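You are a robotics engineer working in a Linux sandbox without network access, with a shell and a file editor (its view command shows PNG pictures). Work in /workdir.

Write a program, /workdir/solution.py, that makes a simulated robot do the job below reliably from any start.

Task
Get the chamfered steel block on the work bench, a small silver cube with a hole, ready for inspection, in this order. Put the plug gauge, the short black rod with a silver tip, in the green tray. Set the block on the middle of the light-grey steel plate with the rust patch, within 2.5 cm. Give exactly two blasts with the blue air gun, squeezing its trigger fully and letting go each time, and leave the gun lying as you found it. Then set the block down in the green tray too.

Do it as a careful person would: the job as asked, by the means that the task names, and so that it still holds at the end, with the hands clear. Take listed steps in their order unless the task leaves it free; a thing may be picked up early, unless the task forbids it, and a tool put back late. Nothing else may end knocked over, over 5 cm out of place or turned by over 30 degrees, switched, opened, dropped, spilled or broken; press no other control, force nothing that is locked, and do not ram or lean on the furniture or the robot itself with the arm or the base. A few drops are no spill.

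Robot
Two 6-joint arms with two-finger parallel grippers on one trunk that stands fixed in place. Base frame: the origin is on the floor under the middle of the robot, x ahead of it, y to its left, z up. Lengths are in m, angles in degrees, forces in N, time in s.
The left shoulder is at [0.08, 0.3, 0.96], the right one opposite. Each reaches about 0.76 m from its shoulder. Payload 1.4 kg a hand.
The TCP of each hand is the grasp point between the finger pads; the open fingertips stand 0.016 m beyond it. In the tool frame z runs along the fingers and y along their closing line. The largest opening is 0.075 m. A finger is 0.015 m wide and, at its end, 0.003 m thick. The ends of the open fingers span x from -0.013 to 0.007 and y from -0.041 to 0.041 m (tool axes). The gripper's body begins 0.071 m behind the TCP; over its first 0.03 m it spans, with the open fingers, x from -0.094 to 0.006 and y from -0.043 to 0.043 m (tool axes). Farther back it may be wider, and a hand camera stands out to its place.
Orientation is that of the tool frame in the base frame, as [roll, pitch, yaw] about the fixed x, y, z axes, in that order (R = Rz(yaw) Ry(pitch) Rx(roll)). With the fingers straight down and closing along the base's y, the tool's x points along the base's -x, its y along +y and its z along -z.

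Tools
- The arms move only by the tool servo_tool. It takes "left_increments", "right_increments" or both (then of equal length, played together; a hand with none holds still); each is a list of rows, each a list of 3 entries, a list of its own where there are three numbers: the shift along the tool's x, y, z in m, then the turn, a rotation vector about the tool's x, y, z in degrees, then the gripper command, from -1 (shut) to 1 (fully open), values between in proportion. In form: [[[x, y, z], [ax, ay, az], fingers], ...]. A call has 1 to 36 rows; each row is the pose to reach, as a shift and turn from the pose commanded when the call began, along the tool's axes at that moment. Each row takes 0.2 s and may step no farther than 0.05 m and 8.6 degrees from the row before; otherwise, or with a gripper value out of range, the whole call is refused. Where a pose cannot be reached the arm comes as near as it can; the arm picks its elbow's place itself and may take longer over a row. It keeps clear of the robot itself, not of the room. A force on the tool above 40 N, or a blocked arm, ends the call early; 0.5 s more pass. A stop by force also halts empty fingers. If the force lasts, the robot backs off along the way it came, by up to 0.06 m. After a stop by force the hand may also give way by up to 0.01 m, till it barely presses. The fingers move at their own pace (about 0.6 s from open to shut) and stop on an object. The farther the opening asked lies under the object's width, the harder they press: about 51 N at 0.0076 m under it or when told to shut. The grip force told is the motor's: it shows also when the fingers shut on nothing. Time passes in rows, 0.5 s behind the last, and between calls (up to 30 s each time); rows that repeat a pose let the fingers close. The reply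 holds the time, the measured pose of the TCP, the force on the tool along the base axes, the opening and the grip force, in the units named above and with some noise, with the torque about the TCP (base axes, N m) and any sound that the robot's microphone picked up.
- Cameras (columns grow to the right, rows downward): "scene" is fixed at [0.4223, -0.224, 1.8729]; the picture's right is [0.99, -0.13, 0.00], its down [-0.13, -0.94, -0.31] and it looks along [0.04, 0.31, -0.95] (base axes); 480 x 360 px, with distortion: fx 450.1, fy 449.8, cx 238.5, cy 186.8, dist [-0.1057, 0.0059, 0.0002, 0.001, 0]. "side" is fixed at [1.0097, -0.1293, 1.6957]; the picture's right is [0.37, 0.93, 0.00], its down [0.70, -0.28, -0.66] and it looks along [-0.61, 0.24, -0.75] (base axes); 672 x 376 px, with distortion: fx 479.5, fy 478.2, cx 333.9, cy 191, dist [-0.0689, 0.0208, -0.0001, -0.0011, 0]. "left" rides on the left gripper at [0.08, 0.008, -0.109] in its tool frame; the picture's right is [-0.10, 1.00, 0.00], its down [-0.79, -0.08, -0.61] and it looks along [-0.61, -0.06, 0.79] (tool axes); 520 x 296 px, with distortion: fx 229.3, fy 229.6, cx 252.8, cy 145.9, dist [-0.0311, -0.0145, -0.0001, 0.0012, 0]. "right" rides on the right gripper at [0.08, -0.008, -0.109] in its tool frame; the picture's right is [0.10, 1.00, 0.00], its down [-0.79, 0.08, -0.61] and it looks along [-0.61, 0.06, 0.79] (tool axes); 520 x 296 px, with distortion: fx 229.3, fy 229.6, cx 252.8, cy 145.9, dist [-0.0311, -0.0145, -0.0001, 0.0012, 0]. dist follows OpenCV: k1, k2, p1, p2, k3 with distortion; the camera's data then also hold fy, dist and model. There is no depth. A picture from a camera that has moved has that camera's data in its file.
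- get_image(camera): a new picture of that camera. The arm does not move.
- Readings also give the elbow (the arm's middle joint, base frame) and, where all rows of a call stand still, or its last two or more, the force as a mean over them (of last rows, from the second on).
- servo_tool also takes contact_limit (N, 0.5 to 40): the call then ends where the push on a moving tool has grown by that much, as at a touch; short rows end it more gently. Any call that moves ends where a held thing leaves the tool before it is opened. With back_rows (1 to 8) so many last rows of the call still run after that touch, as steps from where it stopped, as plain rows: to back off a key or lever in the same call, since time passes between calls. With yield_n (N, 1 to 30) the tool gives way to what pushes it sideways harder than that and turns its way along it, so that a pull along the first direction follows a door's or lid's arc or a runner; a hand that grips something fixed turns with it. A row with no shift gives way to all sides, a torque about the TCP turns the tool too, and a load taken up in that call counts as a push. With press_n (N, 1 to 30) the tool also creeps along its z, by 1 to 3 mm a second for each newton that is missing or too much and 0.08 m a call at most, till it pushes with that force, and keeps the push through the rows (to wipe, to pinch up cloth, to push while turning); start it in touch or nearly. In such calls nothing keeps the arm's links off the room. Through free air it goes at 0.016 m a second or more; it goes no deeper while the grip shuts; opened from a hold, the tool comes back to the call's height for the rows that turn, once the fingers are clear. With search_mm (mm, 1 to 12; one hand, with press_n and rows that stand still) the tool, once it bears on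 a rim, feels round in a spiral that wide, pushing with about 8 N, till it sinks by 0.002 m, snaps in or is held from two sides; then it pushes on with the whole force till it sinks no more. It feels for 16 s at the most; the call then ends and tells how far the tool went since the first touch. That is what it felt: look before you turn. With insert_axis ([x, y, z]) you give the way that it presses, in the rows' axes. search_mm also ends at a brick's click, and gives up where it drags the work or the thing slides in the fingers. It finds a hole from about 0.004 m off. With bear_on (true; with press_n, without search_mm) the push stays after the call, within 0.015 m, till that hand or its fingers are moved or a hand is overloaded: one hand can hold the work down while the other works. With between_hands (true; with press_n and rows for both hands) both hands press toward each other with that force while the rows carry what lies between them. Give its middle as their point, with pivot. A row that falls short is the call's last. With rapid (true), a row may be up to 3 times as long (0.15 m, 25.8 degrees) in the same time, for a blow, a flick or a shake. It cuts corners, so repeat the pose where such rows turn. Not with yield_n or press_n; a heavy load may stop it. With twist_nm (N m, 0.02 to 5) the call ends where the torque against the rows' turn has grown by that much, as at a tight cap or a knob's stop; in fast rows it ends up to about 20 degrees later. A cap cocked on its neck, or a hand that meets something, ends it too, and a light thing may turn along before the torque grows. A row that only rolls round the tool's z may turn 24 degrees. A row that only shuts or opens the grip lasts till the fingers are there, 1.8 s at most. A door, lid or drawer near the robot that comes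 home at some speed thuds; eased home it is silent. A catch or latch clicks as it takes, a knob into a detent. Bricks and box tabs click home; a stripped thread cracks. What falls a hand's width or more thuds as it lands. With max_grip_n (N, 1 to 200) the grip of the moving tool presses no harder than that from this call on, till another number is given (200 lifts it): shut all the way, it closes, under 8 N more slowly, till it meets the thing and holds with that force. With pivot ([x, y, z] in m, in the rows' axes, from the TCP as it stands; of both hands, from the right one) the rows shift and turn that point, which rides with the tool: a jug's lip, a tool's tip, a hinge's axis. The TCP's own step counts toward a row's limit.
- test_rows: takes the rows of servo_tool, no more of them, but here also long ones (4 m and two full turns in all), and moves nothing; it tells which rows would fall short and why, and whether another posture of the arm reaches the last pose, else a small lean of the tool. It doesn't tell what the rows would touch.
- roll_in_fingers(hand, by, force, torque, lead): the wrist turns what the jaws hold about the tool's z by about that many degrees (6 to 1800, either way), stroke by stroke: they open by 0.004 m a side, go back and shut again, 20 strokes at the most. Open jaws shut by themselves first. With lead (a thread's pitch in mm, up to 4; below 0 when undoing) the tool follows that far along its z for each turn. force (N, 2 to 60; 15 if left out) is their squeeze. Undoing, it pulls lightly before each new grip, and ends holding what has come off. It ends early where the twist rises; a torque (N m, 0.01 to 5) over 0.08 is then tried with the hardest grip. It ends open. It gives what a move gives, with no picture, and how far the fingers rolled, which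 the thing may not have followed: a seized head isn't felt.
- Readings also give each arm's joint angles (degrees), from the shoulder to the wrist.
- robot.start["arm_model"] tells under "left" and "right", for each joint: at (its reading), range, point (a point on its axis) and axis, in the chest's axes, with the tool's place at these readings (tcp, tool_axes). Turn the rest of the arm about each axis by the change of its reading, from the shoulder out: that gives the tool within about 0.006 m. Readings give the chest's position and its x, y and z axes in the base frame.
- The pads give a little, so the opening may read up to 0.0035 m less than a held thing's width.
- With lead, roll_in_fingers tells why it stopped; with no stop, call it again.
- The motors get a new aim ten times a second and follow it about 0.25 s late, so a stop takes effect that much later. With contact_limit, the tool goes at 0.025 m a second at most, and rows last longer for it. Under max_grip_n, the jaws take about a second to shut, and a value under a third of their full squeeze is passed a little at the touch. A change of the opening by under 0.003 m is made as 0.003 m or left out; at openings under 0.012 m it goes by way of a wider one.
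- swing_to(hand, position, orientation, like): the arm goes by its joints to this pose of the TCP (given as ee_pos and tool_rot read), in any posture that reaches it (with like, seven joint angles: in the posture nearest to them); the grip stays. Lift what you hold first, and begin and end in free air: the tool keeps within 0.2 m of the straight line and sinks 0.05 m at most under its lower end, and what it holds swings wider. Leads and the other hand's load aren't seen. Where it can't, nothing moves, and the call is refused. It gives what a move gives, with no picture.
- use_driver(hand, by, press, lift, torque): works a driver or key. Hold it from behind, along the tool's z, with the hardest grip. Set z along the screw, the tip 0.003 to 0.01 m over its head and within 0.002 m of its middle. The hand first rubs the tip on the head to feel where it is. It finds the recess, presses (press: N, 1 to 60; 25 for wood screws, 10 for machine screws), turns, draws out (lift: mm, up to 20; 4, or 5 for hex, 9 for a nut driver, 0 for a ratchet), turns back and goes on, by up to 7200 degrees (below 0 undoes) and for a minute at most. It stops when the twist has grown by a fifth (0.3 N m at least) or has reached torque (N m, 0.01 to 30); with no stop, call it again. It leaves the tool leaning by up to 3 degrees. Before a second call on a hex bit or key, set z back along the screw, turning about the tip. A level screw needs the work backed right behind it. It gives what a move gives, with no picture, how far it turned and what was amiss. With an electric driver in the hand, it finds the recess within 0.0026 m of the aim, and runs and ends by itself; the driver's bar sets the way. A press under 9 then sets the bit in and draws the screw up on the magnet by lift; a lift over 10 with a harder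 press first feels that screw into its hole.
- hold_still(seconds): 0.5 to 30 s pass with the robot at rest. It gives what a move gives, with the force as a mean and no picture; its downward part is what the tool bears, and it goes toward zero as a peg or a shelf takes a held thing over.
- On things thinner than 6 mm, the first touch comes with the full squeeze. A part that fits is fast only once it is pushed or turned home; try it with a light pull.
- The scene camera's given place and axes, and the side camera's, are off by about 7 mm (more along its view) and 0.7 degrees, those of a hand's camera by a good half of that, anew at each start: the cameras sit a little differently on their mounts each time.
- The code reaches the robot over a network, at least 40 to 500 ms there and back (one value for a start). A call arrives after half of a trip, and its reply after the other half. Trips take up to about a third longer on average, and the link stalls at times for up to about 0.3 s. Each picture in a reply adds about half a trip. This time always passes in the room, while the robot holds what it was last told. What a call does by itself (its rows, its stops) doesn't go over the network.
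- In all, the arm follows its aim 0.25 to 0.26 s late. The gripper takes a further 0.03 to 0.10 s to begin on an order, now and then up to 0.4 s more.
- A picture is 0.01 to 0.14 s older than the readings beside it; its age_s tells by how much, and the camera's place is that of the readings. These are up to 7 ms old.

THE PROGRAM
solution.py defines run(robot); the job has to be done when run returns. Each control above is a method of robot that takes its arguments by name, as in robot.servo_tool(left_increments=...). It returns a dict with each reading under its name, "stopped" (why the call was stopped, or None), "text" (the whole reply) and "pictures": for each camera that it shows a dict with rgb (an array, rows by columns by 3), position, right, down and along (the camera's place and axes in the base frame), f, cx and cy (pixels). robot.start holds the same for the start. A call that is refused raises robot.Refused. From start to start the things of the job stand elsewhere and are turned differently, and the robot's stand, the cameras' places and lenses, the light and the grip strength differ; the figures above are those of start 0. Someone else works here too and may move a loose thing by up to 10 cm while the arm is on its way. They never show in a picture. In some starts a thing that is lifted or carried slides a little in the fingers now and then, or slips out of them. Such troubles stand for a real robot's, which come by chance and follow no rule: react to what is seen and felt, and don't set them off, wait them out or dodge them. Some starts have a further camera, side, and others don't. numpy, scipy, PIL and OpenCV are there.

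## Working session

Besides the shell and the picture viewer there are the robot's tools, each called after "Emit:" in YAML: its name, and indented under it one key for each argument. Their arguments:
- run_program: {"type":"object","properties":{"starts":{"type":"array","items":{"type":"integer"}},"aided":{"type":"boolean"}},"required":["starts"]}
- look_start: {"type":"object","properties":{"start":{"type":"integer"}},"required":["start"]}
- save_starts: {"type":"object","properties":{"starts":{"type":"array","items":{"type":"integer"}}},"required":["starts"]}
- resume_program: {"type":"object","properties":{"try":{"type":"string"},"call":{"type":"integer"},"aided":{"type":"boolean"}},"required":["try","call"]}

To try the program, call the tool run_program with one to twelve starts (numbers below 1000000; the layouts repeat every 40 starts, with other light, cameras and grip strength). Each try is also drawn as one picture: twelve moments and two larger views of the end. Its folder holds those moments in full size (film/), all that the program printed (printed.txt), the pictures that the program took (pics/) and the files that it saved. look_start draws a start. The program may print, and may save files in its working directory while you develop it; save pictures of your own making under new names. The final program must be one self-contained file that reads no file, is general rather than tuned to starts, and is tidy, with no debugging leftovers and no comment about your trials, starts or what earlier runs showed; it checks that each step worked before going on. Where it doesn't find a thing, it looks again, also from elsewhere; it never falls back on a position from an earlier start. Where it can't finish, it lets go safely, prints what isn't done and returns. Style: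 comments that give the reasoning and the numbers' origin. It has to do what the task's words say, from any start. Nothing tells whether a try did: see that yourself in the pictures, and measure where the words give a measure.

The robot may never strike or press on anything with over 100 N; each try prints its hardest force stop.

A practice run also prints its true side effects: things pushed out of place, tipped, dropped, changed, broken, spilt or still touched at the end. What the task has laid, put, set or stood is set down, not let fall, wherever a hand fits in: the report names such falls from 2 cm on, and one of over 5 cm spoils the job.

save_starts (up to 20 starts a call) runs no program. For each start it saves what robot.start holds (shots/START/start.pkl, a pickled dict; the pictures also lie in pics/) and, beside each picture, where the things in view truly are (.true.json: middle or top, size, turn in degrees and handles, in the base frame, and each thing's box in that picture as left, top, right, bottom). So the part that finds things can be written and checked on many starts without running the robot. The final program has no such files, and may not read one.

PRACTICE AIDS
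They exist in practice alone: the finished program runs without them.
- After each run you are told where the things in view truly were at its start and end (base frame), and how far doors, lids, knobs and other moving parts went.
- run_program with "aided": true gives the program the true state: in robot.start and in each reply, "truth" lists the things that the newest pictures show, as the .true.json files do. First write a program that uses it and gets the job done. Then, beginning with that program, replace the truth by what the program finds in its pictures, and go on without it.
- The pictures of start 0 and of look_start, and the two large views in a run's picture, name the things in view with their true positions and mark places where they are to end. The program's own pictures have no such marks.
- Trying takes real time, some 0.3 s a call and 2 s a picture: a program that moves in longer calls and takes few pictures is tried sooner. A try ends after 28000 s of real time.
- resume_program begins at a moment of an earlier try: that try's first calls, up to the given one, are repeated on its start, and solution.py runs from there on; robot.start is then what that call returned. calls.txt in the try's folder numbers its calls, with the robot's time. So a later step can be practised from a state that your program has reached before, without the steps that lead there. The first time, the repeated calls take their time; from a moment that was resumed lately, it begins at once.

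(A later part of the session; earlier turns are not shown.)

```bash
cd /workdir/src; cat p0_head.py p1*.py p2*.py
```

```text
"""Get the steel block ready for inspection.

Order of work: plug gauge into the tray, block onto the plate, two blasts of the air gun,
block into the tray.

The fixed scene camera serves as the map: every thing is found in it by its outline. The arms'
readings are off by several degrees, so each hand finds out where it truly is by matching the
bench's grain in its own camera with that map. All planning is done in the map's frame.
Lengths are in m and angles in radians, unless a name or a comment says otherwise.
"""
import copy
import re
from contextlib import suppress
from dataclasses import dataclass, field, replace
from functools import partial

import cv2
import numpy as np
from scipy.spatial.transform import Rotation

MM = 0.001
DEG = np.pi / 180
UP = np.array([0.0, 0.0, 1.0])

# Height of the bench top. It only fixes the plane of the map: the hands measure their own height
# above the real surface with their cameras.
BENCH = 0.900


class Unfinished(Exception):
    """The job can't be carried on; the message says why."""


def turn(axis, angle):
    """Rotation matrices about the x (0), y (1) or z (2) axis, for one angle or an array of them."""
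    angle = np.asarray(angle, float)
    i, j = (axis + 1) % 3, (axis + 2) % 3
    matrix = np.zeros(angle.shape + (3, 3))
    matrix[..., axis, axis] = 1
    matrix[..., i, i] = matrix[..., j, j] = np.cos(angle)
    matrix[..., j, i] = np.sin(angle)
    matrix[..., i, j] = -np.sin(angle)
    return matrix


def wrap(angle, period=2 * np.pi):
    return (angle + period / 2) % period - period / 2


def rotation_vector(matrix):
    return Rotation.from_matrix(matrix).as_rotvec()


def grid(*axes):
    """All combinations of the axes' values, one to a row."""
    return np.stack(np.meshgrid(*axes, indexing="ij"), -1).reshape(-1, len(axes))


def span(half, step):
    """Evenly spaced values from -half to half, with 0 among them."""
    count = int(round(half / step))
    return np.arange(-count, count + 1) * step


# ---------------------------------------------------------------------------------------------
# The things of the job, as sets of convex solids
# ---------------------------------------------------------------------------------------------

@dataclass
class Part:
    """A convex solid; `look` names the colour that sets it off from its surroundings."""
    corners: np.ndarray   # its plan, anticlockwise
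    top: float
    vertices: np.ndarray
    look: str


def prism(corners_mm, bottom_mm, top_mm, look=None):
    """The vertices are the top corners, then the bottom ones."""
    vertices = np.array([(x, y, z) for z in (top_mm, bottom_mm) for x, y in corners_mm]) * MM
    return Part(np.array(corners_mm) * MM, top_mm * MM, vertices, look)


def rod(x0, x1, radius, axis_height, look):
    ring = np.arange(8) * np.pi / 4
    vertices = np.array([(x, radius * np.cos(a), axis_height + radius * np.sin(a)) for x in (x0, x1) for a in ring])
    return Part(np.array(box(x0, x1, -radius, radius)) * MM, (axis_height + radius) * MM, vertices * MM, look)


def box(x0, x1, y0, y1):
    return [(x0, y0), (x1, y0), (x1, y1), (x0, y1)]


@dataclass(eq=False)
class Kind:
    name: str
    parts: list       # what a camera sees of it
    solids: list      # what a hand must keep clear of
    height: float     # level of the outline that is seen from above
    symmetry: float   # it looks the same after this turn
    colour: str       # colour of its middle, if that tells it from other things
    least: float      # outline score below which it counts as not found

    @property
    def width(self):
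        return 2 * self.solids[0].corners[:, 1].max()


# Sizes in mm, measured in rectified camera pictures.
_BLOCK = [prism(box(-21, 21, -21, 21), 0, 36, "any")]
_HOLE = prism([(7 * np.cos(a), 7 * np.sin(a)) for a in np.arange(8) * np.pi / 4], 36, 36, "dark")
BLOCK = Kind("block", _BLOCK + [_HOLE], _BLOCK, 0.036, np.pi / 2, None, 0.58)

GAUGE = Kind("plug gauge", [rod(-45, 15, 8.5, 9, "black"), rod(15, 45, 6, 9, "white")],
             [prism(box(-45, 45, -8.5, 8.5), 0, 17)], 0.010, 2 * np.pi, None, 0.74)

_PLATE = [prism(box(-70, 70, -50, 50), 0, 16, "any")]
PLATE = Kind("plate", _PLATE, _PLATE, 0.016, np.pi, "rust", 0.6)
PLATE_TOP = BENCH + 0.016

TRAY = Kind("tray", [prism(box(-130, 130, -100, 100), 0, 28, "green")],
            [prism(box(*wall), 0, 28) for wall in [(-130, 130, 94, 100), (-130, 130, -100, -94),
                                                   (124, 130, -100, 100), (-130, -124, -100, 100)]],
            0.028, np.pi, "green", 0.55)
TRAY_FLOOR = BENCH + 0.004
TRAY_OUTSIDE = np.array([0.130, 0.100])

# The gun lies on its side. Its origin is the trigger's hinge, with the nozzle along -x.
_GUN = [prism([(-21, -25), (48, -26), (25, -3), (-22, -2)], 3, 19, "blue"),      # barrel
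        prism([(48, -27), (111, 4), (101, 26), (25, -3)], 3, 19, "blue"),        # handle
        prism([(4, -2), (64, 33), (60, 39), (25, 19), (-1, 1)], 4, 16, "blue")]  # trigger
GUN = Kind("air gun", _GUN,
           [prism(part.corners / MM, 0, 22) for part in _GUN]
           + [prism(box(-128, -21, -16, -6), 0, 15),                             # nozzle
              prism([(108, 10), (150, 22), (146, 38), (104, 26)], 0, 17)],       # hose coupling
           0.017, 2 * np.pi, None, 0.58)


@dataclass
class Thing:
    """A kind of thing at a place: `at` is the middle of its underside."""
    kind: Kind
    at: np.ndarray
    yaw: float
    lean: np.ndarray = field(default_factory=lambda: np.eye(3))  # if it has fallen onto an edge
    score: float = 0.0

    def to_map(self, points):
        return self.at + np.asarray(points, float) @ (turn(2, self.yaw) @ self.lean).T

    def to_own(self, points):
        return (np.asarray(points, float) - self.at) @ (turn(2, self.yaw) @ self.lean)

    @property
    def vertices(self):
        return self.to_map(np.vstack([part.vertices for part in self.kind.solids]))

    @property
    def top(self):
        return self.vertices[:, 2].max()

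    @property
    def foot(self):
        """Under its middle, level with its lowest corner."""
        return np.array([*self.vertices.mean(0)[:2], self.vertices[:, 2].min()])

    def distance(self, points):
        """Distance of points from its solids (negative inside; a little short near corners)."""
        own = self.to_own(points)
        nearest = np.inf
        for part in self.kind.solids:
            side = np.roll(part.corners, -1, 0) - part.corners
            normals = side[:, ::-1] * [1, -1] / np.linalg.norm(side, axis=1)[:, None]
            beside = (own[..., :2] @ normals.T - (part.corners * normals).sum(1)).max(-1)
            above = own[..., 2] - part.top
            outside = np.hypot(np.maximum(beside, 0), np.maximum(above, 0))
            nearest = np.minimum(nearest, outside + np.minimum(np.maximum(beside, above), 0))
        return nearest


def gap(first, second):
    """Level distance between two things' middles."""
    return float(np.linalg.norm((first.at - second.at)[:2]))


def rested(thing, supports):
    """The block or the gauge at the height and lean at which its middle lies lowest."""
    if thing.kind is BLOCK:  # the underside is taken 3 mm smaller, as its place is known no better
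        underside, slopes = grid(span(0.018, 0.0045), span(0.018, 0.0045), [0]), grid(*[span(0.8, 0.05)] * 2, [0])
    else:
        underside, slopes = grid(span(0.042, 0.003), [0], [0]), grid(span(0.6, 0.02), [0], [0])
    points = Thing(thing.kind, np.array([*thing.at[:2], BENCH]), thing.yaw).to_map(underside)
    ground = np.full(len(points), BENCH)
    for support in supports:
        if support.kind is TRAY:
            ground[(abs(support.to_own(points)[:, :2]) < TRAY_OUTSIDE).all(1)] = TRAY_FLOOR
    for support in supports:
        ground = np.where(support.distance(points) <= 0, np.maximum(ground, support.top), ground)
    heights = (ground - slopes @ underside.T).max(1)
    best = (heights + MM * np.linalg.norm(slopes, axis=1)).argmin()
    lean = turn(1, -np.arctan(slopes[best, 0])) @ turn(0, np.arctan(slopes[best, 1]))
    return replace(thing, at=np.array([*thing.at[:2], heights[best]]), lean=lean)


# ---------------------------------------------------------------------------------------------
# Seeing
# ---------------------------------------------------------------------------------------------

def pick_pixels(image, pixels):
    """Bilinear values of an image at an array of (column, row); 0 outside it."""
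    flat = pixels.reshape(-1, pixels.shape[-2], 2).astype(np.float32)
    return cv2.remap(image, flat, None, cv2.INTER_LINEAR).reshape(pixels.shape[:-1] + image.shape[2:])


def log_colours(rgb, blur):
    """Differences of these are ratios, which exposure and a colour cast leave alone.
    The 12 levels added keep the noise of dark pixels down."""
    return np.log(cv2.GaussianBlur(rgb.astype(np.float32), (0, 0), blur) + 12)


def colour_maps(rgb, blur):
    red, green, blue = np.moveaxis(log_colours(rgb, blur), 2, 0)
    light = (red + green + blue) / 3
    # A lit facet of the black gauge can be as bright as what it lies on, and its shadow is
    # darker still. But bench, rust and paint are all tinted, while the gauge is plain grey.
    tinted = 5 * np.hypot(red - green, blue - green)
    return {"light": light, "dark": -light, "white": light - tinted, "black": -light / 2 - tinted,
            "blue": blue - red, "green": green - (red + blue) / 2, "rust": red - green}


def edge_fields(rgb, blur=0.8):
    """For each look, a field of vectors that point into it and reach length 1 at a clear edge.

    Bare steel may be brighter or darker than the bench. Its field, "any", holds the gradient
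    with its angle doubled, which is the same for both.
    """
    slope = {look: cv2.Sobel(image, cv2.CV_32F, 1, 0) / 8 + 1j * cv2.Sobel(image, cv2.CV_32F, 0, 1) / 8
             for look, image in colour_maps(rgb, blur).items()}
    # Slopes per pixel of 0.04 in brightness and 0.02 in colour stand out from grain and noise.
    fields = {look: g / np.hypot(abs(g), 0.02 if look in ("blue", "green") else 0.04) for look, g in slope.items()}
    light, blue = slope["light"], 2 * slope["blue"]
    fields["any"] = (light ** 2 + blue ** 2) / (abs(light) ** 2 + abs(blue) ** 2 + 0.04 ** 2)
    return {look: np.dstack([f.real, f.imag]).astype(np.float32) for look, f in fields.items()}


def field_direction(look, inward):
    """What the field of this look shows at an edge with these inward normals (complex numbers)."""
    inward = inward / np.maximum(abs(inward), 1e-9)
    direction = inward ** 2 if look == "any" else inward
    return np.stack([direction.real, direction.imag], -1)


class View:
    """A picture with its camera: `axes` has the columns right, down and along."""

    def __init__(self, picture):
        self.rgb = picture["rgb"]
        self.position = np.array(picture["position"], float)
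        self.axes = Rotation.from_matrix(
            np.array([picture["right"], picture["down"], picture["along"]]).T).as_matrix()
        self.lens = np.array([[picture["f"], 0, picture["cx"]],
                              [0, picture.get("fy", picture["f"]), picture["cy"]], [0, 0, 1]])
        self.distortion = np.array(picture.get("dist", np.zeros(5)), float)
        self.grey = np.log(self.rgb.astype(np.float32).mean(2) + 10)
        self.fields = edge_fields(self.rgb)
        self.clear = np.ones(self.rgb.shape[:2], np.uint8)  # 0 where the robot itself is in the way

    def placed(self, position, axes):
        view = copy.copy(self)
        view.position, view.axes = position, axes
        return view

    def project(self, points):
        local = (points - self.position) @ self.axes
        depth = np.maximum(local[..., 2], 1e-3)
        x, y = np.clip(local[..., 0] / depth, -4, 4), np.clip(local[..., 1] / depth, -4, 4)
        k1, k2, p1, p2, k3 = self.distortion
        r2 = np.minimum(x * x + y * y, 2.2)  # the polynomial folds back outside the picture
        radial = 1 + r2 * (k1 + r2 * (k2 + r2 * k3))
        bent = np.stack([x * radial + 2 * p1 * x * y + p2 * (r2 + 2 * x * x),
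                         y * radial + p1 * (r2 + 2 * y * y) + 2 * p2 * x * y], -1)
        return bent * np.diag(self.lens)[:2] + self.lens[:2, 2]

    def rays(self):
        """The direction of every pixel, in the camera's own axes."""
        rows, columns = self.rgb.shape[:2]
        pixels = grid(np.arange(rows), np.arange(columns))[:, None, ::-1].astype(np.float32)
        flat = cv2.undistortPoints(pixels, self.lens, self.distortion).reshape(rows, columns, 2)
        return np.dstack([flat, np.ones((rows, columns))])

    def cover(self, mask, points, margin):
        """Clear in a mask the outline of a convex solid, with a margin in pixels."""
        if ((points - self.position) @ self.axes[:, 2]).max() > 0:
            hull = cv2.convexHull(np.round(self.project(points)).astype(np.int32))
            cv2.fillConvexPoly(mask, hull, 0)
            cv2.polylines(mask, [hull], True, 0, 2 * margin + 1)

    def silhouette(self, thing, margin=0):
        mask = np.ones_like(self.clear)
        for part in thing.kind.parts:
            self.cover(mask, thing.to_map(part.vertices), margin)
        return mask == 0


class Backdrop:
    """The scene without one thing, pieced together from the pictures so far.

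    Black on a dark bench or steel on steel has a faint outline, but it still differs from what
    was there before.
    """

    def __init__(self, view, thing):
        self.colours = log_colours(view.rgb, 0.8)
        self.hidden = view.silhouette(thing, 3)  # here it still shows the thing itself

    def update(self, view, thing):
        free = ~view.silhouette(thing, 3)
        self.colours[free] = log_colours(view.rgb, 0.8)[free]
        self.hidden &= ~free

    def presence(self, view):
        """For each pixel, from 0 to 1: may the thing be there? Noise alone stays under 6 %."""
        change = log_colours(view.rgb, 0.8) - self.colours
        changed = np.clip((abs(change - np.median(change, axis=(0, 1))).max(2) - 0.06) / 0.1, 0, 1)
        return np.where(self.hidden, 1 - changed, changed).astype(np.float32) * view.clear


def outline(view, thing):
    """The edges of a thing that this view should show.

    For each part: its look, points along the edges, and the field's direction expected there.
    """
    edges = []
    for part in thing.kind.parts:
        vertices = thing.to_map(part.vertices)
        pixels = view.project(vertices).astype(np.float32)
        ring = cv2.convexHull(pixels, returnPoints=False).ravel()
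        sides = list(zip(ring, np.roll(ring, -1)))
        if part.look == "any":  # steel shows the whole rim of its top face, too
            count = len(part.corners)
            sides += [(i, (i + 1) % count) for i in range(count)
                      if (i, (i + 1) % count) not in sides and ((i + 1) % count, i) not in sides]
        points, inward = [], []
        for i, j in sides:
            along = complex(*(pixels[j] - pixels[i]))
            count = int(np.clip(abs(along) / 2, 1, 16))
            share = (np.arange(count)[:, None] + 0.5) / count
            points.append(vertices[i] + share * (vertices[j] - vertices[i]))
            inward += [1j * along] * count
        edges.append((part.look, np.vstack(points), field_direction(part.look, np.array(inward))))
    return edges


def outline_scores(view, thing, shifts):
    """How well the picture bears out the outline (1 at best) for each level shift of the thing."""
    shifts = np.column_stack([shifts, np.zeros(len(shifts))])
    total, weight = 0.0, 0.0
    for look, points, direction in outline(view, thing):
        pixels = view.project(points + shifts[:, None])
        seen = pick_pixels(view.clear, pixels)
        agreement = ((pick_pixels(view.fields[look], pixels) * direction).sum(-1) * seen).sum(1)
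        # Up to a third of an outline may be hidden without loss. The root gives a small part,
        # such as the block's hole, more say than its length alone would.
        part_weight = np.sqrt(len(points))
        total += part_weight * agreement / np.maximum(seen.sum(1), len(points) * 2 / 3)
        weight += part_weight
    return total / weight


def two_toned(view, gauge):
    """From 0 to 1: is the tip brighter than the handle? On the gauge it is so by a factor of 1.6
    or more (0.5 in the logarithm), while a hose or a vice's bar is much the same all along."""
    handle, tip = [pick_pixels(view.grey, view.project(gauge.to_map(grid(along, span(0.002, 0.002), [0.012])))).mean()
                   for along in (np.linspace(-0.04, 0.01, 8), np.linspace(0.02, 0.04, 5))]
    return float(np.clip((tip - handle) / 0.5, 0, 1))


def best_fit(view, thing, reach, step, turns):
    """The best pose on a grid round the thing's present one."""
    shifts = grid(span(reach, step), span(reach, step))
    fits = []
    for yaw in thing.yaw + np.asarray(turns):
        scores = outline_scores(view, replace(thing, yaw=yaw), shifts)
        best = scores.argmax()
        fits.append(replace(thing, at=thing.at + [*shifts[best], 0], yaw=yaw, score=float(scores[best])))
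    return max(fits, key=lambda fit: fit.score)


def refine(view, thing):
    """Climb to the nearest pose that fits better than all round it."""
    for _ in range(3):
        before, thing = thing, best_fit(view, thing, 0.009, 0.0015, span(6 * DEG, 2 * DEG))
        if gap(before, thing) < 0.006 and abs(before.yaw - thing.yaw) < 3 * DEG:
            break
    return best_fit(view, thing, 0.002, 0.0005, span(2 * DEG, 0.5 * DEG))


# The searched area is what the arms can reach, with room for half a tray round it.
SEARCH_CELL = 0.0025
SEARCH_X = np.arange(0.25, 1.00, SEARCH_CELL)
SEARCH_Y = np.arange(-0.60, 0.60, SEARCH_CELL)


def likely_places(view, kind, bonus, count=6):
    """Poses worth a closer look: the view is laid flat and the outline slid over it at each turn.
    `bonus` is a picture of what is to be added to the score of a thing at each pixel."""
    plane = grid(SEARCH_X, SEARCH_Y, [BENCH + kind.height]).reshape(len(SEARCH_X), len(SEARCH_Y), 3)
    pixels = view.project(plane)
    flat = pick_pixels(view.rgb, pixels)
    seen = cv2.erode(pick_pixels(view.clear, pixels), np.ones((7, 7)))
    fields = {look: cv2.split(vectors * seen[..., None]) for look, vectors in edge_fields(flat, 1.0).items()}
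    half = int(max(np.linalg.norm(part.corners, axis=1).max() for part in kind.parts) / SEARCH_CELL) + 2
    best = np.full(plane.shape[:2], -1.0)
    best_yaw = np.zeros_like(best)
    # One step of the turn moves the far end of the outline by less than two cells.
    for yaw in np.linspace(0, kind.symmetry, int(kind.symmetry * half / 1.8), endpoint=False):
        score = 0
        for part in kind.parts:
            corners = (part.corners @ turn(2, yaw)[:2, :2].T / SEARCH_CELL + half)[:, ::-1]
            kernel = np.zeros((2 * half + 1, 2 * half + 1, 2), np.float32)
            for start, end in zip(corners, np.roll(corners, -1, 0)):
                direction = field_direction(part.look, np.array(-1j * complex(*(end - start))))
                cv2.line(kernel, np.round(start).astype(int), np.round(end).astype(int), direction.tolist())
            kernel /= np.linalg.norm(kernel, axis=2).sum() * len(kind.parts)
            for component, weights in zip(fields[part.look], cv2.split(kernel)):
                score = score + cv2.filter2D(component, -1, weights, borderType=cv2.BORDER_CONSTANT)
        best_yaw[score > best] = yaw
        best = np.maximum(best, score)
    if kind.colour:
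        # Rust and green paint lie about 0.15 above the bench's level in their maps.
        tint = colour_maps(flat, 1.0)[kind.colour]
        tinted = np.clip((tint - np.median(tint[seen > 0])) / 0.15, 0, 1)
        best *= np.minimum(3 * cv2.GaussianBlur(tinted, (0, 0), half / 4), 1)
    best += cv2.GaussianBlur(pick_pixels(bonus, pixels), (0, 0), 2)
    peaks = np.argwhere(best == cv2.dilate(best, np.ones((11, 11))))
    peaks = sorted(peaks, key=lambda peak: -best[tuple(peak)])[:1 if kind.colour else count]
    return [Thing(kind, np.array([SEARCH_X[i], SEARCH_Y[j], BENCH]), best_yaw[i, j]) for i, j in peaks]
```

View /workdir/dev/o.png

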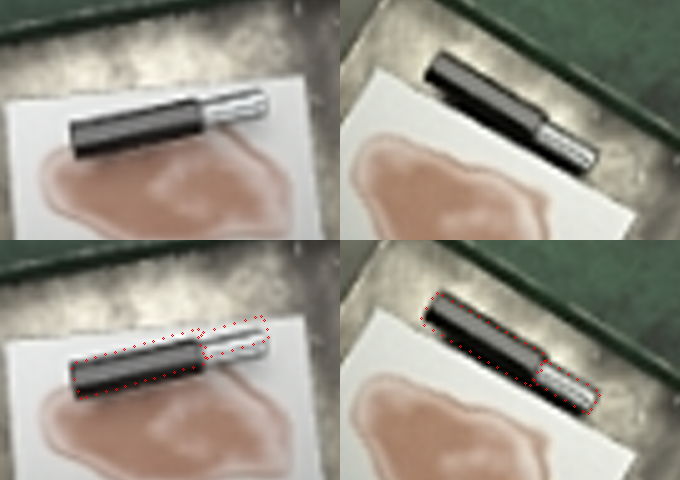

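```bash
cd /workdir/src; cat p3*.py p4*.py
```

```text
# ---------------------------------------------------------------------------------------------
# The arm's geometry
# ---------------------------------------------------------------------------------------------

@dataclass
class Pose:
    """A place with its axes as columns, or an array of many."""
    at: np.ndarray
    axes: np.ndarray

    def __getitem__(self, index):
        return Pose(self.at[index], self.axes[index])

    def to_map(self, points):
        return self.at[..., None, :] + np.asarray(points, float) @ np.swapaxes(self.axes, -1, -2)

    def shifted(self, shift):
        return Pose(self.at + shift, self.axes)

    def at_height(self, height):
        return Pose(self.at * [1, 1, 0] + height * UP, self.axes)

    def backed(self, distance):
        """Drawn back along the fingers."""
        return self.shifted(-distance * self.axes[..., 2])

    def towards(self, other, share):
        turned = Rotation.from_rotvec(share * rotation_vector(other.axes @ self.axes.T)).as_matrix()
        return Pose(self.at + share * (other.at - self.at), turned @ self.axes)

    def angle_to(self, other):
        return float(np.linalg.norm(rotation_vector(other.axes @ self.axes.T)))


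def tool_axes(heading, tilt, roll=0.0):
    """Fingers tilted from straight down towards a heading; without roll they close level."""
    return turn(2, heading) @ turn(1, np.pi - np.asarray(tilt)) @ turn(2, roll)


class Linkage:
    """Closed-form kinematics, with the sizes taken from the robot's arm model.

    A turntable carries three links in an upright plane, and then a wrist that yaws and rolls.
    The six joints are counted so that all are 0 with the arm stretched straight up.
    """

    def __init__(self, start, side):
        model = start["arm_model"][side]
        points = np.array(model["point"]) + start["chest position"]
        turntable, shoulder, _, elbow, pitch, on_yaw_axis, on_roll_axis = points
        roll_axis = np.array(model["axis"][6])
        wrist = on_roll_axis + roll_axis * (roll_axis @ (on_yaw_axis - on_roll_axis))
        links = np.diff([shoulder, elbow, pitch, wrist], axis=0)
        self.lengths = np.linalg.norm(links, axis=1)
        self.base = np.array([*turntable[:2], shoulder[2]])
        self.shoulder_offset = np.linalg.norm(shoulder - self.base)
        self.tool = np.array(model["tool_axes"]) @ (np.array(model["tcp"]) + start["chest position"] - wrist)
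        # The forearm is cranked, so the elbow is straight at a reading above zero.
        crank = model["at"][3] * DEG - np.arccos(links[0] @ links[1] / (self.lengths[0] * self.lengths[1]))
        ranges = np.delete(np.array(model["range"]), 2, axis=0) * DEG
        self.ranges = ranges + np.array([0, 0, -crank, crank, -np.pi / 2, 0])[:, None]

    def forward(self, joints):
        leans = np.cumsum(joints[1:4])
        table = turn(2, joints[0])
        wrist = self.base + table @ [self.shoulder_offset + self.lengths @ np.sin(leans), 0,
                                     self.lengths @ np.cos(leans)]
        axes = table @ turn(1, leans[-1]) @ turn(0, joints[4]) @ turn(2, joints[5])
        return Pose(wrist + axes @ self.tool, axes)

    def inverse(self, pose, least_bend=0.0):
        """The joints, and how much reach is to spare with the elbow bent by `least_bend`.

        A pose beyond that reach is drawn in level, keeping its height and its axes.
        """
        wrist = pose.at - pose.axes @ self.tool - self.base
        heading = np.arctan2(wrist[..., 1], wrist[..., 0])
        local = turn(2, -heading) @ pose.axes
        lean = np.arctan2(local[..., 0, 2], local[..., 2, 2]) % (2 * np.pi)
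        yaw = -np.arcsin(local[..., 1, 2])
        roll = np.arctan2(local[..., 1, 0], local[..., 1, 1])
        upper, fore, short = self.lengths
        out = np.hypot(wrist[..., 0], wrist[..., 1]) - self.shoulder_offset - short * np.sin(lean)
        up = wrist[..., 2] - short * np.cos(lean)
        longest = upper ** 2 + fore ** 2 + 2 * upper * fore * np.cos(least_bend)
        spare = np.sqrt(np.maximum(longest - up ** 2, 0)) - out
        out = out + np.minimum(spare, 0)
        bend = np.arccos(np.clip((out ** 2 + up ** 2 - upper ** 2 - fore ** 2) / (2 * upper * fore), -1, 1))
        shoulder = np.arctan2(out, up) - np.arctan2(fore * np.sin(bend), upper + fore * np.cos(bend))
        return np.stack([heading, shoulder, bend, lean - shoulder - bend, yaw, roll], -1), spare

    def reachable(self, pose):
        """The nearest pose that the arm's controller takes without complaint."""
        joints, _ = self.inverse(pose, least_bend=10 * DEG)
        return self.forward(np.clip(joints, self.ranges[:, 0] + DEG, self.ranges[:, 1] - DEG))


# The gripper in its tool frame. A finger's back lies this far behind its pad, from root to tip.
OPEN = 0.075
FINGER_Z = np.array([-66, -52, -46, -38, -30, -22, -15, -8, 0, 7, 14]) * MM
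FINGER_BACK = np.array([23, 23, 20.2, 16.8, 13.5, 10.1, 7.1, 5.3, 4.0, 2.7, 1.5]) * MM
FINGER_FRONT = 0.007  # x of the face that is turned to the hand camera
FINGER_END = 0.016
BODY_POINTS = grid(np.linspace(-0.094, 0.006, 5), np.linspace(-0.043, 0.043, 5), [-0.071, -0.1, -0.13])


def finger_corners(opening, side):
    """Points whose hull is one finger; it widens away from the camera towards its root."""
    return np.array([(x, side * (opening / 2 + y), z)
                     for z, back, far in [(FINGER_END, 0.002, -0.008), (-0.052, 0.023, -0.04), (-0.071, 0.023, -0.05)]
                     for x in (FINGER_FRONT, far) for y in (0, back)])


# ---------------------------------------------------------------------------------------------
# A hand that knows where it is
# ---------------------------------------------------------------------------------------------

def grain(grey, usable, fine):
    """The fine pattern of a picture with light and shade taken out, at even contrast."""
    usable = usable.astype(np.float32)

    def blurred(image, width):
        return (cv2.GaussianBlur(image * usable, (0, 0), width)
                / np.maximum(cv2.GaussianBlur(usable, (0, 0), width), 1e-3))

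    pattern = blurred(grey, fine) - blurred(grey, 7)
    return pattern / np.sqrt(blurred(pattern ** 2, 10) + 1e-4) * usable


def match_grain(view, rays, scene, things, reach, half):
    """Spots of the bench top, the pixels at which a hand's view shows them, and how surely.

    The scene picture is redrawn as the hand should see it. Patches of that, `half` pixels to
    each side, are then sought in the real view up to `reach` pixels away.
    """
    directions = rays @ view.axes.T
    per_drop = 1 / np.maximum(-directions[..., 2], 1e-3)
    ground = view.position + directions * (per_drop * (view.position[2] - BENCH))[..., None]
    bare, bare_in_scene = view.clear.copy(), scene.clear.copy()
    for thing in things:
        if thing.kind is TRAY:  # its stained floor serves as well as the bench
            inside = (abs(thing.to_own(ground)[..., :2]) < TRAY_OUTSIDE).all(-1)
            ground -= directions * (inside * per_drop * (TRAY_FLOOR - BENCH))[..., None]
        for part in thing.kind.solids:
            view.cover(bare, thing.to_map(part.vertices), 3)
            scene.cover(bare_in_scene, thing.to_map(part.vertices), 2)
    in_scene = scene.project(ground)
    near = np.linalg.norm(ground - view.position, axis=2) < 0.8
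    usable = near & (bare > 0) & (pick_pixels(bare_in_scene, in_scene) > 0)
    seen = cv2.copyMakeBorder(grain(view.grey, usable, 1.5), *[reach] * 4, cv2.BORDER_CONSTANT)
    drawn = grain(pick_pixels(scene.grey, in_scene), usable, 1.0)
    rows, columns = usable.shape
    matches = []
    for row, column in grid(np.arange(half, rows - half, 10), np.arange(half, columns - half, 10)):
        patch = np.s_[row - half:row + half + 1, column - half:column + half + 1]
        if not usable[row, column] or usable[patch].mean() < 0.8:
            continue
        area = seen[row - half:row + half + 1 + 2 * reach, column - half:column + half + 1 + 2 * reach]
        likeness = cv2.matchTemplate(area, drawn[patch], cv2.TM_CCOEFF_NORMED)
        _, best, _, (i, j) = cv2.minMaxLoc(likeness)
        if best > 0.4 and 0 < i < 2 * reach and 0 < j < 2 * reach:
            # A parabola through the peak and its neighbours gives fractions of a pixel.
            before, after = likeness[[j, j - 1], [i - 1, i]], likeness[[j, j + 1], [i + 1, i]]
            fraction = (before - after) / (2 * (before - 2 * best + after) - 1e-9)
            matches.append([*ground[row, column], *(fraction + [column + i - reach, row + j - reach]), best])
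    matches = np.reshape(matches, (-1, 6))
    return matches[:, :3], matches[:, 3:5], matches[:, 5]


class Hand:
    """One arm with its gripper and camera. It is given poses in the map's frame.

    The readings' error is kept as six joint offsets and a shift of the map, in a Kalman filter
    that each picture of the hand camera updates.
    """

    # At first: joints good to 2.5 degrees, and the map to the scene camera's 7 mm and 0.7 degrees
    # at 1 m. From one picture to the next, posture and load change the error by a tenth of that.
    FIRST_DOUBT = np.array([2.5 * DEG] * 6 + [0.014] * 3)
    DRIFT = FIRST_DOUBT / 10
    MOUNT_SHIFTS = grid(*[span(0.010, 0.001)] * 3)

    def __init__(self, robot, side):
        self.robot, self.side = robot, side
        self.linkage = Linkage(robot.start, side)
        self.errors = np.zeros(9)
        self.doubt = np.diag(self.FIRST_DOUBT ** 2)
        self.fingers = 1.0
        self.take(robot.start)
        self.aim, self.aim_is_guess = self.read, False
        camera = View(robot.start["pictures"][side])
        self.rays = camera.rays()
        self.mount = Pose(self.read.axes.T @ (camera.position - self.read.at), self.read.axes.T @ camera.axes)
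        self.mount_votes = np.zeros(len(self.MOUNT_SHIFTS))
        self.mount_shift = np.zeros(3)

    # Readings

    def take(self, reply):
        self.read = Pose(np.array(reply[f"{self.side}_ee_pos"], float),
                         Rotation.from_euler("xyz", reply[f"{self.side}_tool_rot"], degrees=True).as_matrix())
        self.opening = reply[f"{self.side}_opening"]
        self.reply = reply

    def in_map(self, read, errors):
        return self.linkage.forward(self.linkage.inverse(read)[0] + errors[:6]).shifted(errors[6:])

    def as_read(self, pose):
        joints, _ = self.linkage.inverse(pose.shifted(-self.errors[6:]))
        return self.linkage.forward(joints - self.errors[:6])

    @property
    def pose(self):
        return self.in_map(self.read, self.errors)

    def solids(self):
        """Sets of points whose hulls are the forearm, the gripper's body and the fingers."""
        pose, joint = self.pose, grid(*[[-0.04, 0.04]] * 3)
        elbow, wrist = joint + self.reply[f"{self.side}_elbow"], joint + pose.at - pose.axes @ self.linkage.tool
        return ([np.vstack([elbow, wrist]), np.vstack([wrist, pose.to_map(BODY_POINTS)])]
                + [pose.to_map(finger_corners(self.opening, side)) for side in (-1, 1)])

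    # Looking

    def look(self, scene, things):
        """Take a picture and learn from it. Returns the view, placed in the map, and whether
        the bench was recognised in it."""
        self.take(self.robot.hold_still(seconds=0.6))
        return self.learn(View(self.robot.get_image(camera=self.side)["pictures"][self.side]), scene, things)

    def learn(self, view, scene, things):
        axes = view.axes @ self.mount.axes.T
        read = Pose(view.position - axes @ self.mount.at, axes)
        if self.opening > OPEN - 0.003:
            self.find_fingers(view.placed(self.mount.at, self.mount.axes))
        on_tool = view.placed(self.mount.at + self.mount_shift, self.mount.axes)
        for side in (-1, 1):
            on_tool.cover(view.clear, finger_corners(self.opening, side), 3)
        on_tool.cover(view.clear, grid([0.006, -0.094], [-0.043, 0.043], [-0.1, -0.06]), 3)

        def placed(errors):
            pose = self.in_map(read, errors)
            return view.placed(pose.to_map([on_tool.position])[0], pose.axes @ on_tool.axes)

        known = self.find_self(placed, scene, things)
        return placed(self.errors), known

    def find_fingers(self, view):
        """The camera sits some millimetres off its given place; the open fingers' backs show it."""
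        z = np.linspace(-0.058, 0.014, 37)
        for side in (-1, 1):
            back = side * (self.opening / 2 + np.interp(z, FINGER_Z, FINGER_BACK))
            points = np.column_stack([np.full_like(z, FINGER_FRONT), back, z])
            along = np.gradient(view.project(points) @ [1, 1j])
            direction = field_direction("dark", -side * 1j * along)
            seen = pick_pixels(view.fields["dark"], view.project(points - self.MOUNT_SHIFTS[:, None]))
            self.mount_votes += (seen * direction).sum(-1).mean(-1)
        self.mount_shift = self.MOUNT_SHIFTS[self.mount_votes.argmax()]

    def find_self(self, placed, scene, things):
        """Fit the errors to ever closer matches of the bench's grain."""
        prior = np.linalg.inv(self.doubt + np.diag(self.DRIFT ** 2))
        errors = self.errors
        # 36 pixels cover 6 degrees and a centimetre. Once the errors are known, a third will do.
        lost = np.allclose(errors, 0)
        for reach, half, spread in [(36 if lost else 14, 20, 3.0), (8, 16, 1.0), (4, 14, 0.7), (3, 14, 0.7)]:
            spots, pixels, likeness = match_grain(placed(errors), self.rays, scene, things, reach, half)
            if len(spots) < 10:
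                return False
            miss = pixels - placed(errors).project(spots)
            if reach > 8:  # a wide search gives many false matches: start from the largest flock
                apart = np.linalg.norm(miss - miss[:, None], axis=2)
                miss = miss - miss[(apart < 5).sum(1).argmax()]
            for _ in range(8):
                expected = placed(errors).project(spots)
                slope = np.stack([placed(errors + step).project(spots) - expected
                                  for step in 1e-5 * np.eye(9)], -1) / 1e-5
                # Patches overlap and share their faults, so each counts as good to 2 pixels only.
                weight = (likeness / 2) ** 2 / (1 + (miss ** 2).sum(1) / spread ** 2)
                information = prior + np.einsum("n,nij,nik->jk", weight, slope, slope)
                pull = np.einsum("n,nij,ni->j", weight, slope, pixels - expected) + prior @ (self.errors - errors)
                errors = errors + np.linalg.solve(information, pull)
                miss = pixels - placed(errors).project(spots)
        # Chance alone brings up to about 40 patches into line.
        if (np.linalg.norm(miss, axis=1) < 1.5).sum() < 50:
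            return False
        self.errors, self.doubt = errors, np.linalg.inv(information)
        return True

    # Moving

    def drive(self, aims, **options):
        """Command these poses, one to a row. Returns why the robot stopped early, if it did."""
        while aims:
            rows = [[(self.aim.axes.T @ (aim.at - self.aim.at)).tolist(),
                     (rotation_vector(self.aim.axes.T @ aim.axes) / DEG).tolist(), self.fingers]
                    for aim in aims[:36]]
            self.take(self.robot.servo_tool(**{f"{self.side}_increments": rows}, **options))
            if self.reply["stopped"]:
                self.aim, self.aim_is_guess = self.read, True
                return self.reply["stopped"]
            # A row that falls short is a call's last; the rest are sent again from there.
            short = re.search(r"out of reach.*?row (\d+)", self.reply["text"])
            done = int(short[1]) if short else len(rows)
            self.aim, aims = aims[done - 1], aims[done:]
        return None

    def steer(self, aims, **options):
        """Like drive, but the poses are kept within reach and cut into rows of legal length."""
        rows = [self.aim]
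        for aim in map(self.linkage.reachable, aims):
            last = rows[-1]
            count = int(max(np.linalg.norm(aim.at - last.at) / 0.045, aim.angle_to(last) / (8 * DEG))) + 1
            rows += [last.towards(aim, piece / count) for piece in range(1, count + 1)]
        return self.drive(rows[1:], **options)

    def move(self, *poses, speed=0.15):
        """Go through these poses on straight lines.

        The soft arm rests some way off its command. That lead is kept up, so that it is the
        hand which arrives at the pose, not the command.
        """
        lead_at, lead_axes = self.aim.at - self.read.at, self.read.axes.T @ self.aim.axes
        aims, last = [], self.pose
        for pose in poses:
            # Rows of 0.2 s, turning by 6 degrees at the most.
            count = int(max(np.linalg.norm(pose.at - last.at) / (0.2 * speed), last.angle_to(pose) / (6 * DEG))) + 1
            for piece in range(1, count + 1):
                read = self.as_read(last.towards(pose, piece / count))
                aims.append(Pose(read.at + lead_at, read.axes @ lead_axes))
            last = pose
        return self.steer(aims)

    def settle(self, pose, within=0.003, tries=4):
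        """Take up what friction and load have left over."""
        for _ in range(tries):
            if np.linalg.norm(self.pose.at - pose.at) < within and self.pose.angle_to(pose) < 1.5 * DEG:
                break
            stopped = self.move(pose, speed=0.05)
            if stopped:
                return stopped
        return None

    def rise(self, pose):
        """Go up to a pose. A load first has to bend the arm, by up to 3 cm, before it follows."""
        for _ in range(6):
            stopped = self.move(pose, speed=0.08) if self.pose.at[2] < pose.at[2] - 0.003 else None
            if stopped:
                return stopped
        return None

    @property
    def sag(self):
        """How far the hand hangs under its command; negative where it rests on something."""
        return self.aim.at[2] - self.read.at[2]

    def bear_down(self, pose, depth):
        """Sink towards a pose and past it, until the command lies `depth` under the resting hand."""
        for _ in range(14):
            before = self.pose.at[2]
            step = np.clip(self.sag + depth, 0.005, 0.012)
            stopped = self.move(pose.at_height(before - step), speed=0.04)
            if stopped or (self.sag < -depth and before - self.pose.at[2] < step / 2):
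                return stopped
        return "nothing was felt under the hand"

    def relax(self):
        """Take the push off whatever the hand rests on."""
        self.steer([self.aim.towards(self.read, share) for share in (0.3, 0.6, 0.9)])

    def set_fingers(self, opening):
        """Returns the robot's report, which names any sound that was heard."""
        self.fingers = 2 * opening / OPEN - 1
        self.drive([self.aim])
        heard = self.reply["text"]
        self.take(self.robot.hold_still(seconds=0.5))
        return heard + self.reply["text"]

    def posture(self, outward, radius, height, tilt):
        """A pose with the whole arm in one upright plane, turned outward from straight ahead."""
        heading = outward * np.sign(self.linkage.base[1])
        at = self.linkage.base + radius * np.array([np.cos(heading), np.sin(heading), 0])
        return Pose(np.array([at[0], at[1], height]), tool_axes(heading, tilt))

    def bearing(self, at):
        return np.arctan2(at[..., 1] - self.linkage.base[1], at[..., 0] - self.linkage.base[0])

    def park(self, outward=20 * DEG):
        """Up over the tallest things, and back beside the trunk, out of the scene camera's way."""
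        parked = self.posture(outward, 0.30, BENCH + 0.15, 15 * DEG)
        here = self.pose
        if np.linalg.norm(here.at - parked.at) > 0.04:
            self.move(here.at_height(max(here.at[2], BENCH + 0.11)), parked)
        if self.aim_is_guess:  # folded up like this, the arm rests within 3 mm of its command
            self.aim, self.aim_is_guess = self.read, False
```

```bash
cd /workdir/src; cat p5*.py
```

```text
# ---------------------------------------------------------------------------------------------
# Choosing poses
# ---------------------------------------------------------------------------------------------

APPROACH = 0.085  # a hand comes in along its fingers from this far; from there it sees what it is after
RELEASE = 0.022   # the fingers let go by opening this much, more than the 4 mm a side that the hand springs back

# The bench is nearly as high as the shoulders, so the farther a thing lies, the flatter the hand
# has to be. Beyond 58 degrees its camera would touch the bench.
TILTS = np.array([30, 35, 40, 44, 48, 52, 55, 58]) * DEG

CAMERA_POINTS = grid(span(0.011, 0.011), span(0.011, 0.011), [-0.022, -0.011, 0])  # a cube behind its lens


def finger_points(opening, shut):
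    """Points in the space that the fingers sweep between two openings, for one opening or many."""
    z, across, outward, side = grid(np.array([16, 10, 4, -3, -10, -25, -40, -55, -70]) * MM,
                                    [0, 0.5, 1], [0, 0.5, 1], [-1, 1]).T
    x = FINGER_FRONT + across * (np.interp(z, [-0.071, FINGER_END], [-0.05, -0.010]) - FINGER_FRONT)
    back = np.asarray(opening)[..., None] / 2 + np.interp(z, FINGER_Z, FINGER_BACK)
    return np.stack(np.broadcast_arrays(x, side * (shut / 2 + outward * (back - shut / 2)), z), -1)


def body_room(hand, poses, things):
    """How near the gripper's body and camera come to the bench or to a thing."""
    points = poses.to_map(np.vstack([BODY_POINTS, hand.mount.to_map(CAMERA_POINTS)]))
    return np.min([points[..., 2] - BENCH] + [thing.distance(points) for thing in things], axis=0).min(-1)


def finger_room(poses, fingers, things, level):
    """How near the fingers come to whatever stands higher than the level that they work on."""
    points = poses.to_map(fingers)
    distances = [thing.distance(points) for thing in things if thing.top > level + MM]
    return np.min([np.ones(points.shape[:-1])] + distances, axis=0).min(-1)


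def want(value, ample):
    """0 where a value is ample, rising to 1 as it runs out."""
    return (1 - np.minimum(value, ample) / ample) ** 2


def pose_costs(hand, poses, fingers, things, level):
    """Costs for being short of reach or of room; infinite for poses that can't be taken."""
    joints, spare = hand.linkage.inverse(poses.shifted(-hand.errors[6:]), 13 * DEG + max(hand.errors[2], 0))
    read, ranges = joints - hand.errors[:6], hand.linkage.ranges
    able = (spare > 0) & ((read > ranges[:, 0] + 6 * DEG) & (read < ranges[:, 1] - 6 * DEG)).all(-1)
    costs = np.full(len(able), np.inf)
    if able.any():
        fingers = np.broadcast_to(fingers, (len(able),) + fingers.shape[-2:])[able]
        body = np.minimum(*[body_room(hand, poses[able].backed(back), things) for back in (0, 0.025)])
        tips = np.minimum(*[finger_room(poses[able].backed(back), fingers, things, level) for back in (0, 0.025)])
        # The hand gets to within about 4 mm of a pose.
        costs[able] = np.where((body > 0.005) & (tips > 0.002),
                               want(spare[able], 0.025) + 4 * want(np.minimum(body, tips), 0.02)
                               + 10 * want(tips, 0.006), np.inf)
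    return costs


def tip_drop(tilt):
    """How far the fingertips' lowest corner lies under the TCP."""
    return FINGER_END * np.cos(tilt) + FINGER_FRONT * np.sin(tilt)


def ahead(heading):
    return np.stack([np.cos(heading), np.sin(heading), np.zeros_like(heading)], -1)


def grasp_poses(at, heading, tilt, short, height):
    """The TCP lies `short` before a point and `height` above it."""
    offset = UP * np.asarray(height)[..., None] - ahead(heading) * np.asarray(short)[..., None]
    return Pose(at + offset, tool_axes(heading, tilt))


def grasps(thing):
    """Poses and openings for taking the block or the gauge, with their costs.

    Either one turns into line with the closing fingers, so these may come a little askew.
    """
    if thing.kind is BLOCK:
        side, askew, tilt, short, height, opening = grid(
            np.arange(4) * np.pi / 2, span(16 * DEG, 8 * DEG), TILTS, [0.004, 0.009, 0.014],
            [0.008, 0.012, 0.016, 0.020, 0.024], [OPEN, 0.060]).T
        poses = grasp_poses(thing.vertices.mean(0), thing.yaw + side + askew, tilt, short, height)
        slack = (opening - abs(poses.axes[..., 1] @ (thing.vertices - thing.vertices.mean(0)).T).max(1) * 2) / 2
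        costs = (askew / (14 * DEG)) ** 2 + ((short - 0.004) / 0.009) ** 2 + ((height - 0.008) / 0.007) ** 2
    else:
        # Best by the handle near the rod's middle; in a narrow place by an end, or off its axis.
        side, askew, tilt, along, aside, opening = grid(
            [0, np.pi], span(24 * DEG, 6 * DEG), TILTS, [-0.012, -0.034, 0.034],
            span(0.003, 0.003), [0.055, 0.034, 0.025, 0.018]).T
        at = thing.to_map(np.column_stack([along, aside, 0 * along]))
        poses = grasp_poses(at, thing.yaw + side + askew, tilt, 0.006, tip_drop(tilt) + 0.002)
        slack = opening / 2 - np.where(along > 0, 0.006, 0.009) - abs(aside) - 0.012 * abs(np.sin(askew))
        costs = (askew / (18 * DEG)) ** 2 + 2 * (abs(along) > 0.02) + 100 * abs(aside)
    costs = costs + ((tilt - TILTS[0]) / 0.4) ** 2 + 4 * want(slack, 0.014) + 10 * want(slack, 0.005)
    return poses[slack > 0], opening[slack > 0], costs[slack > 0]


def carried(pose, thing, spot, swing):
    """Where a hand that has taken a thing at this pose must go to turn it and put it on a spot."""
    hold = pose.axes.T @ (thing.foot - pose.at) * [1, 0, 1]  # the fingers draw it into their middle
    axes = turn(2, swing) @ pose.axes
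    return Pose(spot - axes @ hold, axes)


def places(hand, kind, target, things):
    """Spots and headings at which a thing may be set down on the plate or in the tray, with costs."""
    if target.kind is PLATE:
        spots = grid(span(0.008, 0.004), span(0.008, 0.004), [PLATE_TOP - BENCH])
        costs = (np.linalg.norm(spots[:, :2], axis=1) / 0.007) ** 2
    else:
        spots = grid(span(0.09, 0.015), span(0.06, 0.015), [TRAY_FLOOR - BENCH])
        # The side by the plate is the shorter way, and keeps the hand off the vice on the other side.
        plate = next(thing for thing in things if thing.kind is PLATE)
        costs = 5 * np.linalg.norm(target.to_map(spots) - plate.at, axis=1)
    index, swing = grid(np.arange(len(spots)), span(40 * DEG, 10 * DEG)).T
    spots, costs = target.to_map(spots)[index.astype(int)], costs[index.astype(int)]
    headings = hand.bearing(spots) + swing
    rim = Pose(spots, turn(2, headings)).to_map(kind.solids[0].vertices * [1, 1, 0] + 0.005 * UP)
    rim = np.concatenate([rim, (rim + np.roll(rim, 1, 1)) / 2], 1)
    room = np.min([thing.distance(rim).min(-1) for thing in things if thing.kind is not PLATE], axis=0)
    costs = np.where(room > 0.012, costs + 2 * want(room, 0.035) + 0.3 * swing ** 2, np.inf)
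    return spots, headings, costs


@dataclass
class Plan:
    cost: float
    hand: Hand
    grasp: Pose
    opening: float
    target: Thing
    spot: np.ndarray   # where the middle of the thing's underside is to go
    swing: float       # by how much the hand turns it on the way


def plan_transfer(hands, thing, target, things, missed=(), keep_free=None):
    """The best way to take a thing to the target, well away from the spot `keep_free`, or None.

    The hand keeps its tilt on the way, so that the thing lands as flat as it lay.
    """
    others = [other for other in things if other.kind is not thing.kind]
    poses, openings, grasp_costs = grasps(thing)
    for miss in missed:  # a grasp that has missed would miss again
        apart = sum(np.linalg.norm(poses.backed(back).at - miss.backed(back).at, axis=1) for back in (0, 0.05))
        grasp_costs = grasp_costs + 2 * want(apart, 0.03)
    tilts = np.arccos(-poses.axes[:, 2, 2])
    closing = finger_points(openings, np.where(thing.kind is BLOCK, BLOCK.width, 0.012))
    releasing = finger_points(thing.kind.width + RELEASE, thing.kind.width)
    plans = []
    for hand in hands:
        costs = grasp_costs + pose_costs(hand, poses, closing, others, thing.at[2])
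        spots, headings, spot_costs = places(hand, thing.kind, target, others)
        if keep_free is not None:
            spot_costs = spot_costs + 30 * want(np.linalg.norm(spots - keep_free, axis=1), 0.10)
        if target.kind is PLATE:
            # The hand on the tray's side has to take it up again, so leave it square to that hand.
            tray = next(other for other in others if other.kind is TRAY)
            next_hand = min(hands, key=lambda other: np.linalg.norm(other.linkage.base - tray.at))
            askew = wrap(headings - next_hand.bearing(spots), np.pi / 2 if thing.kind is BLOCK else np.pi)
            spot_costs = spot_costs + 3 * askew ** 2
        for tilt in TILTS:
            best = np.where(np.isclose(tilts, tilt), costs, np.inf).argmin()
            if costs[best] + spot_costs.min() >= min([plan.cost for plan in plans], default=np.inf):
                continue
            swings = headings - np.arctan2(*poses.axes[best, 1::-1, 2])
            totals = costs[best] + spot_costs + pose_costs(
                hand, carried(poses[best], thing, spots, swings), releasing, others, spots[0, 2])
            place = totals.argmin()
            if np.isfinite(totals[place]):
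                plans.append(Plan(totals[place], hand, poses[best], openings[best], target, spots[place], swings[place]))
    return min(plans, key=lambda plan: plan.cost, default=None)


def carrying_height(hand, goal, hold, things):
    """The TCP's height on the lowest level path to a goal that clears everything by 15 mm.

    The underside of the load lies `hold` below the TCP. The lower it is carried, the less far it
    falls if it slips.
    """
    path = [hand.pose.towards(goal, share) for share in np.linspace(0, 1, 50)]
    path = Pose(np.array([pose.at for pose in path]), np.array([pose.axes for pose in path]))
    track = path.at_height(BENCH).at
    passed = [other.top for other in things if other.distance(track).min() < 0.06]
    height = max(max(passed, default=BENCH) + hold + 0.015, hand.pose.at[2])
    while body_room(hand, path.at_height(height), things).min() < 0.015:
        height += 0.003
    return height


def cheapest(hands, poses, costs_for):
    """The hand and the pose with the least cost, or None."""
    costs = np.array([costs_for(hand) for hand in hands])
    which, best = np.unravel_index(costs.argmin(), costs.shape)
    return (hands[which], poses[best]) if np.isfinite(costs.min()) else None


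def plan_spread(hands, gauge, plate, tray, things):
    """For a gauge that has fallen between plate and tray with no room for a finger beside it:
    a hand, and a pose for its shut fingers in that channel just off the gauge's end, or None."""
    along, aside, side, askew, tilt = grid([-0.07, -0.058, 0.058, 0.07], span(0.010, 0.002), [0, np.pi],
                                           span(12 * DEG, 6 * DEG), TILTS).T
    at = gauge.to_map(np.column_stack([along, aside, 0 * along]))
    poses = grasp_poses(at, gauge.yaw + side + askew, tilt, 0.006, tip_drop(tilt) + 0.004)
    off_middle = np.linalg.norm(at - plate.at, axis=1)
    # Pushed near a corner, the plate would turn more than it shifts.
    costs = np.where((plate.distance(at) < 0.025) & (tray.distance(at) < 0.025),
                     100 * off_middle + (askew / (12 * DEG)) ** 2 + ((tilt - TILTS[0]) / 0.4) ** 2, np.inf)
    return cheapest(hands, poses, lambda hand: costs + pose_costs(hand, poses, finger_points(0, 0), things, BENCH))


def plan_drag(hands, block, things):
    """For a block that no hand can grip where it lies: a hand, its pose, and the way to draw it.

    Rolled on its side, with its camera out of the way, a hand can lie flatter and so reach farther.
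    The tip of its lower finger then presses on the middle of the block's top.
    """
    hand = min(hands, key=lambda other: np.linalg.norm(other.linkage.base - block.at))
    side, swing, tilt = grid([-1, 1], span(16 * DEG, 8 * DEG), np.arange(60, 81, 2) * DEG).T
    axes = tool_axes(hand.bearing(block.at) + swing, tilt, -side * 70 * DEG)
    tips = np.column_stack([FINGER_FRONT + 0 * side, side * (OPEN / 2 + 0.002), 0.015 + 0 * side])
    poses = Pose(block.to_map(UP * BLOCK.height) - np.einsum("nij,nj->ni", axes, tips), axes)
    fingers = finger_points(OPEN, OPEN)
    costs = pose_costs(hand, poses, fingers, things, BENCH) + ((tilt - 60 * DEG) / (14 * DEG)) ** 2 + swing ** 2
    pose = poses[costs.argmin()]
    heading, length = grid(hand.bearing(block.at) + span(105 * DEG, 15 * DEG), [0.02, 0.035, 0.05]).T
    ways = -ahead(heading) * length[:, None]
    rim = np.vstack([block.vertices, (block.vertices + np.roll(block.vertices, 1, 0)) / 2])
    swept = rim + np.linspace(0, 1, 6)[:, None, None, None] * ways[:, None]
    room = np.min([thing.distance(swept).min(-1) for thing in things], axis=0)
    # At 0.62 m from the turntable, with 35 mm free all round, the block is easy to grip.
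    too_far = np.maximum(np.linalg.norm((block.at + ways - hand.linkage.base)[:, :2], axis=1) - 0.62, 0)
    way_costs = (150 * too_far + 6 * want(room[-1], 0.035) + 10 * length
                 + pose_costs(hand, Pose(pose.at + ways, np.tile(pose.axes, (len(ways), 1, 1))), fingers, things, BENCH))
    way_costs[room.min(0) < np.minimum(room[0], 0.006) - MM] = np.inf
    return (hand, pose, ways[way_costs.argmin()]) if np.isfinite(costs.min() + way_costs.min()) else None


def plan_squeeze(hands, gun, things):
    """The hand and pose for pinching trigger and handle of the gun where it lies, or None.

    The fingers close near the trigger's end, where it has the most leverage. As they open, the
    trigger stays flat against its finger, so the gun ends up unturned if they come at the angle
    of the trigger's face, 35 degrees. At a larger angle they would spin the gun round.
    """
    askew, tilt = grid(np.array([-18, -12, -6, 0]) * DEG, TILTS).T
    poses = grasp_poses(gun.to_map([0.056, 0.012, 0]), gun.yaw + 35 * DEG + askew, tilt, 0.004, tip_drop(tilt) + 0.005)
    others = [other for other in things if other is not gun]
    costs = (askew / (6 * DEG)) ** 2 + ((tilt - TILTS[0]) / 0.4) ** 2
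    return cheapest(hands, poses, lambda hand: costs + 4 * want(body_room(hand, poses, [gun]), 0.02)
                    + pose_costs(hand, poses, finger_points(OPEN, 0.04), others, BENCH))
```

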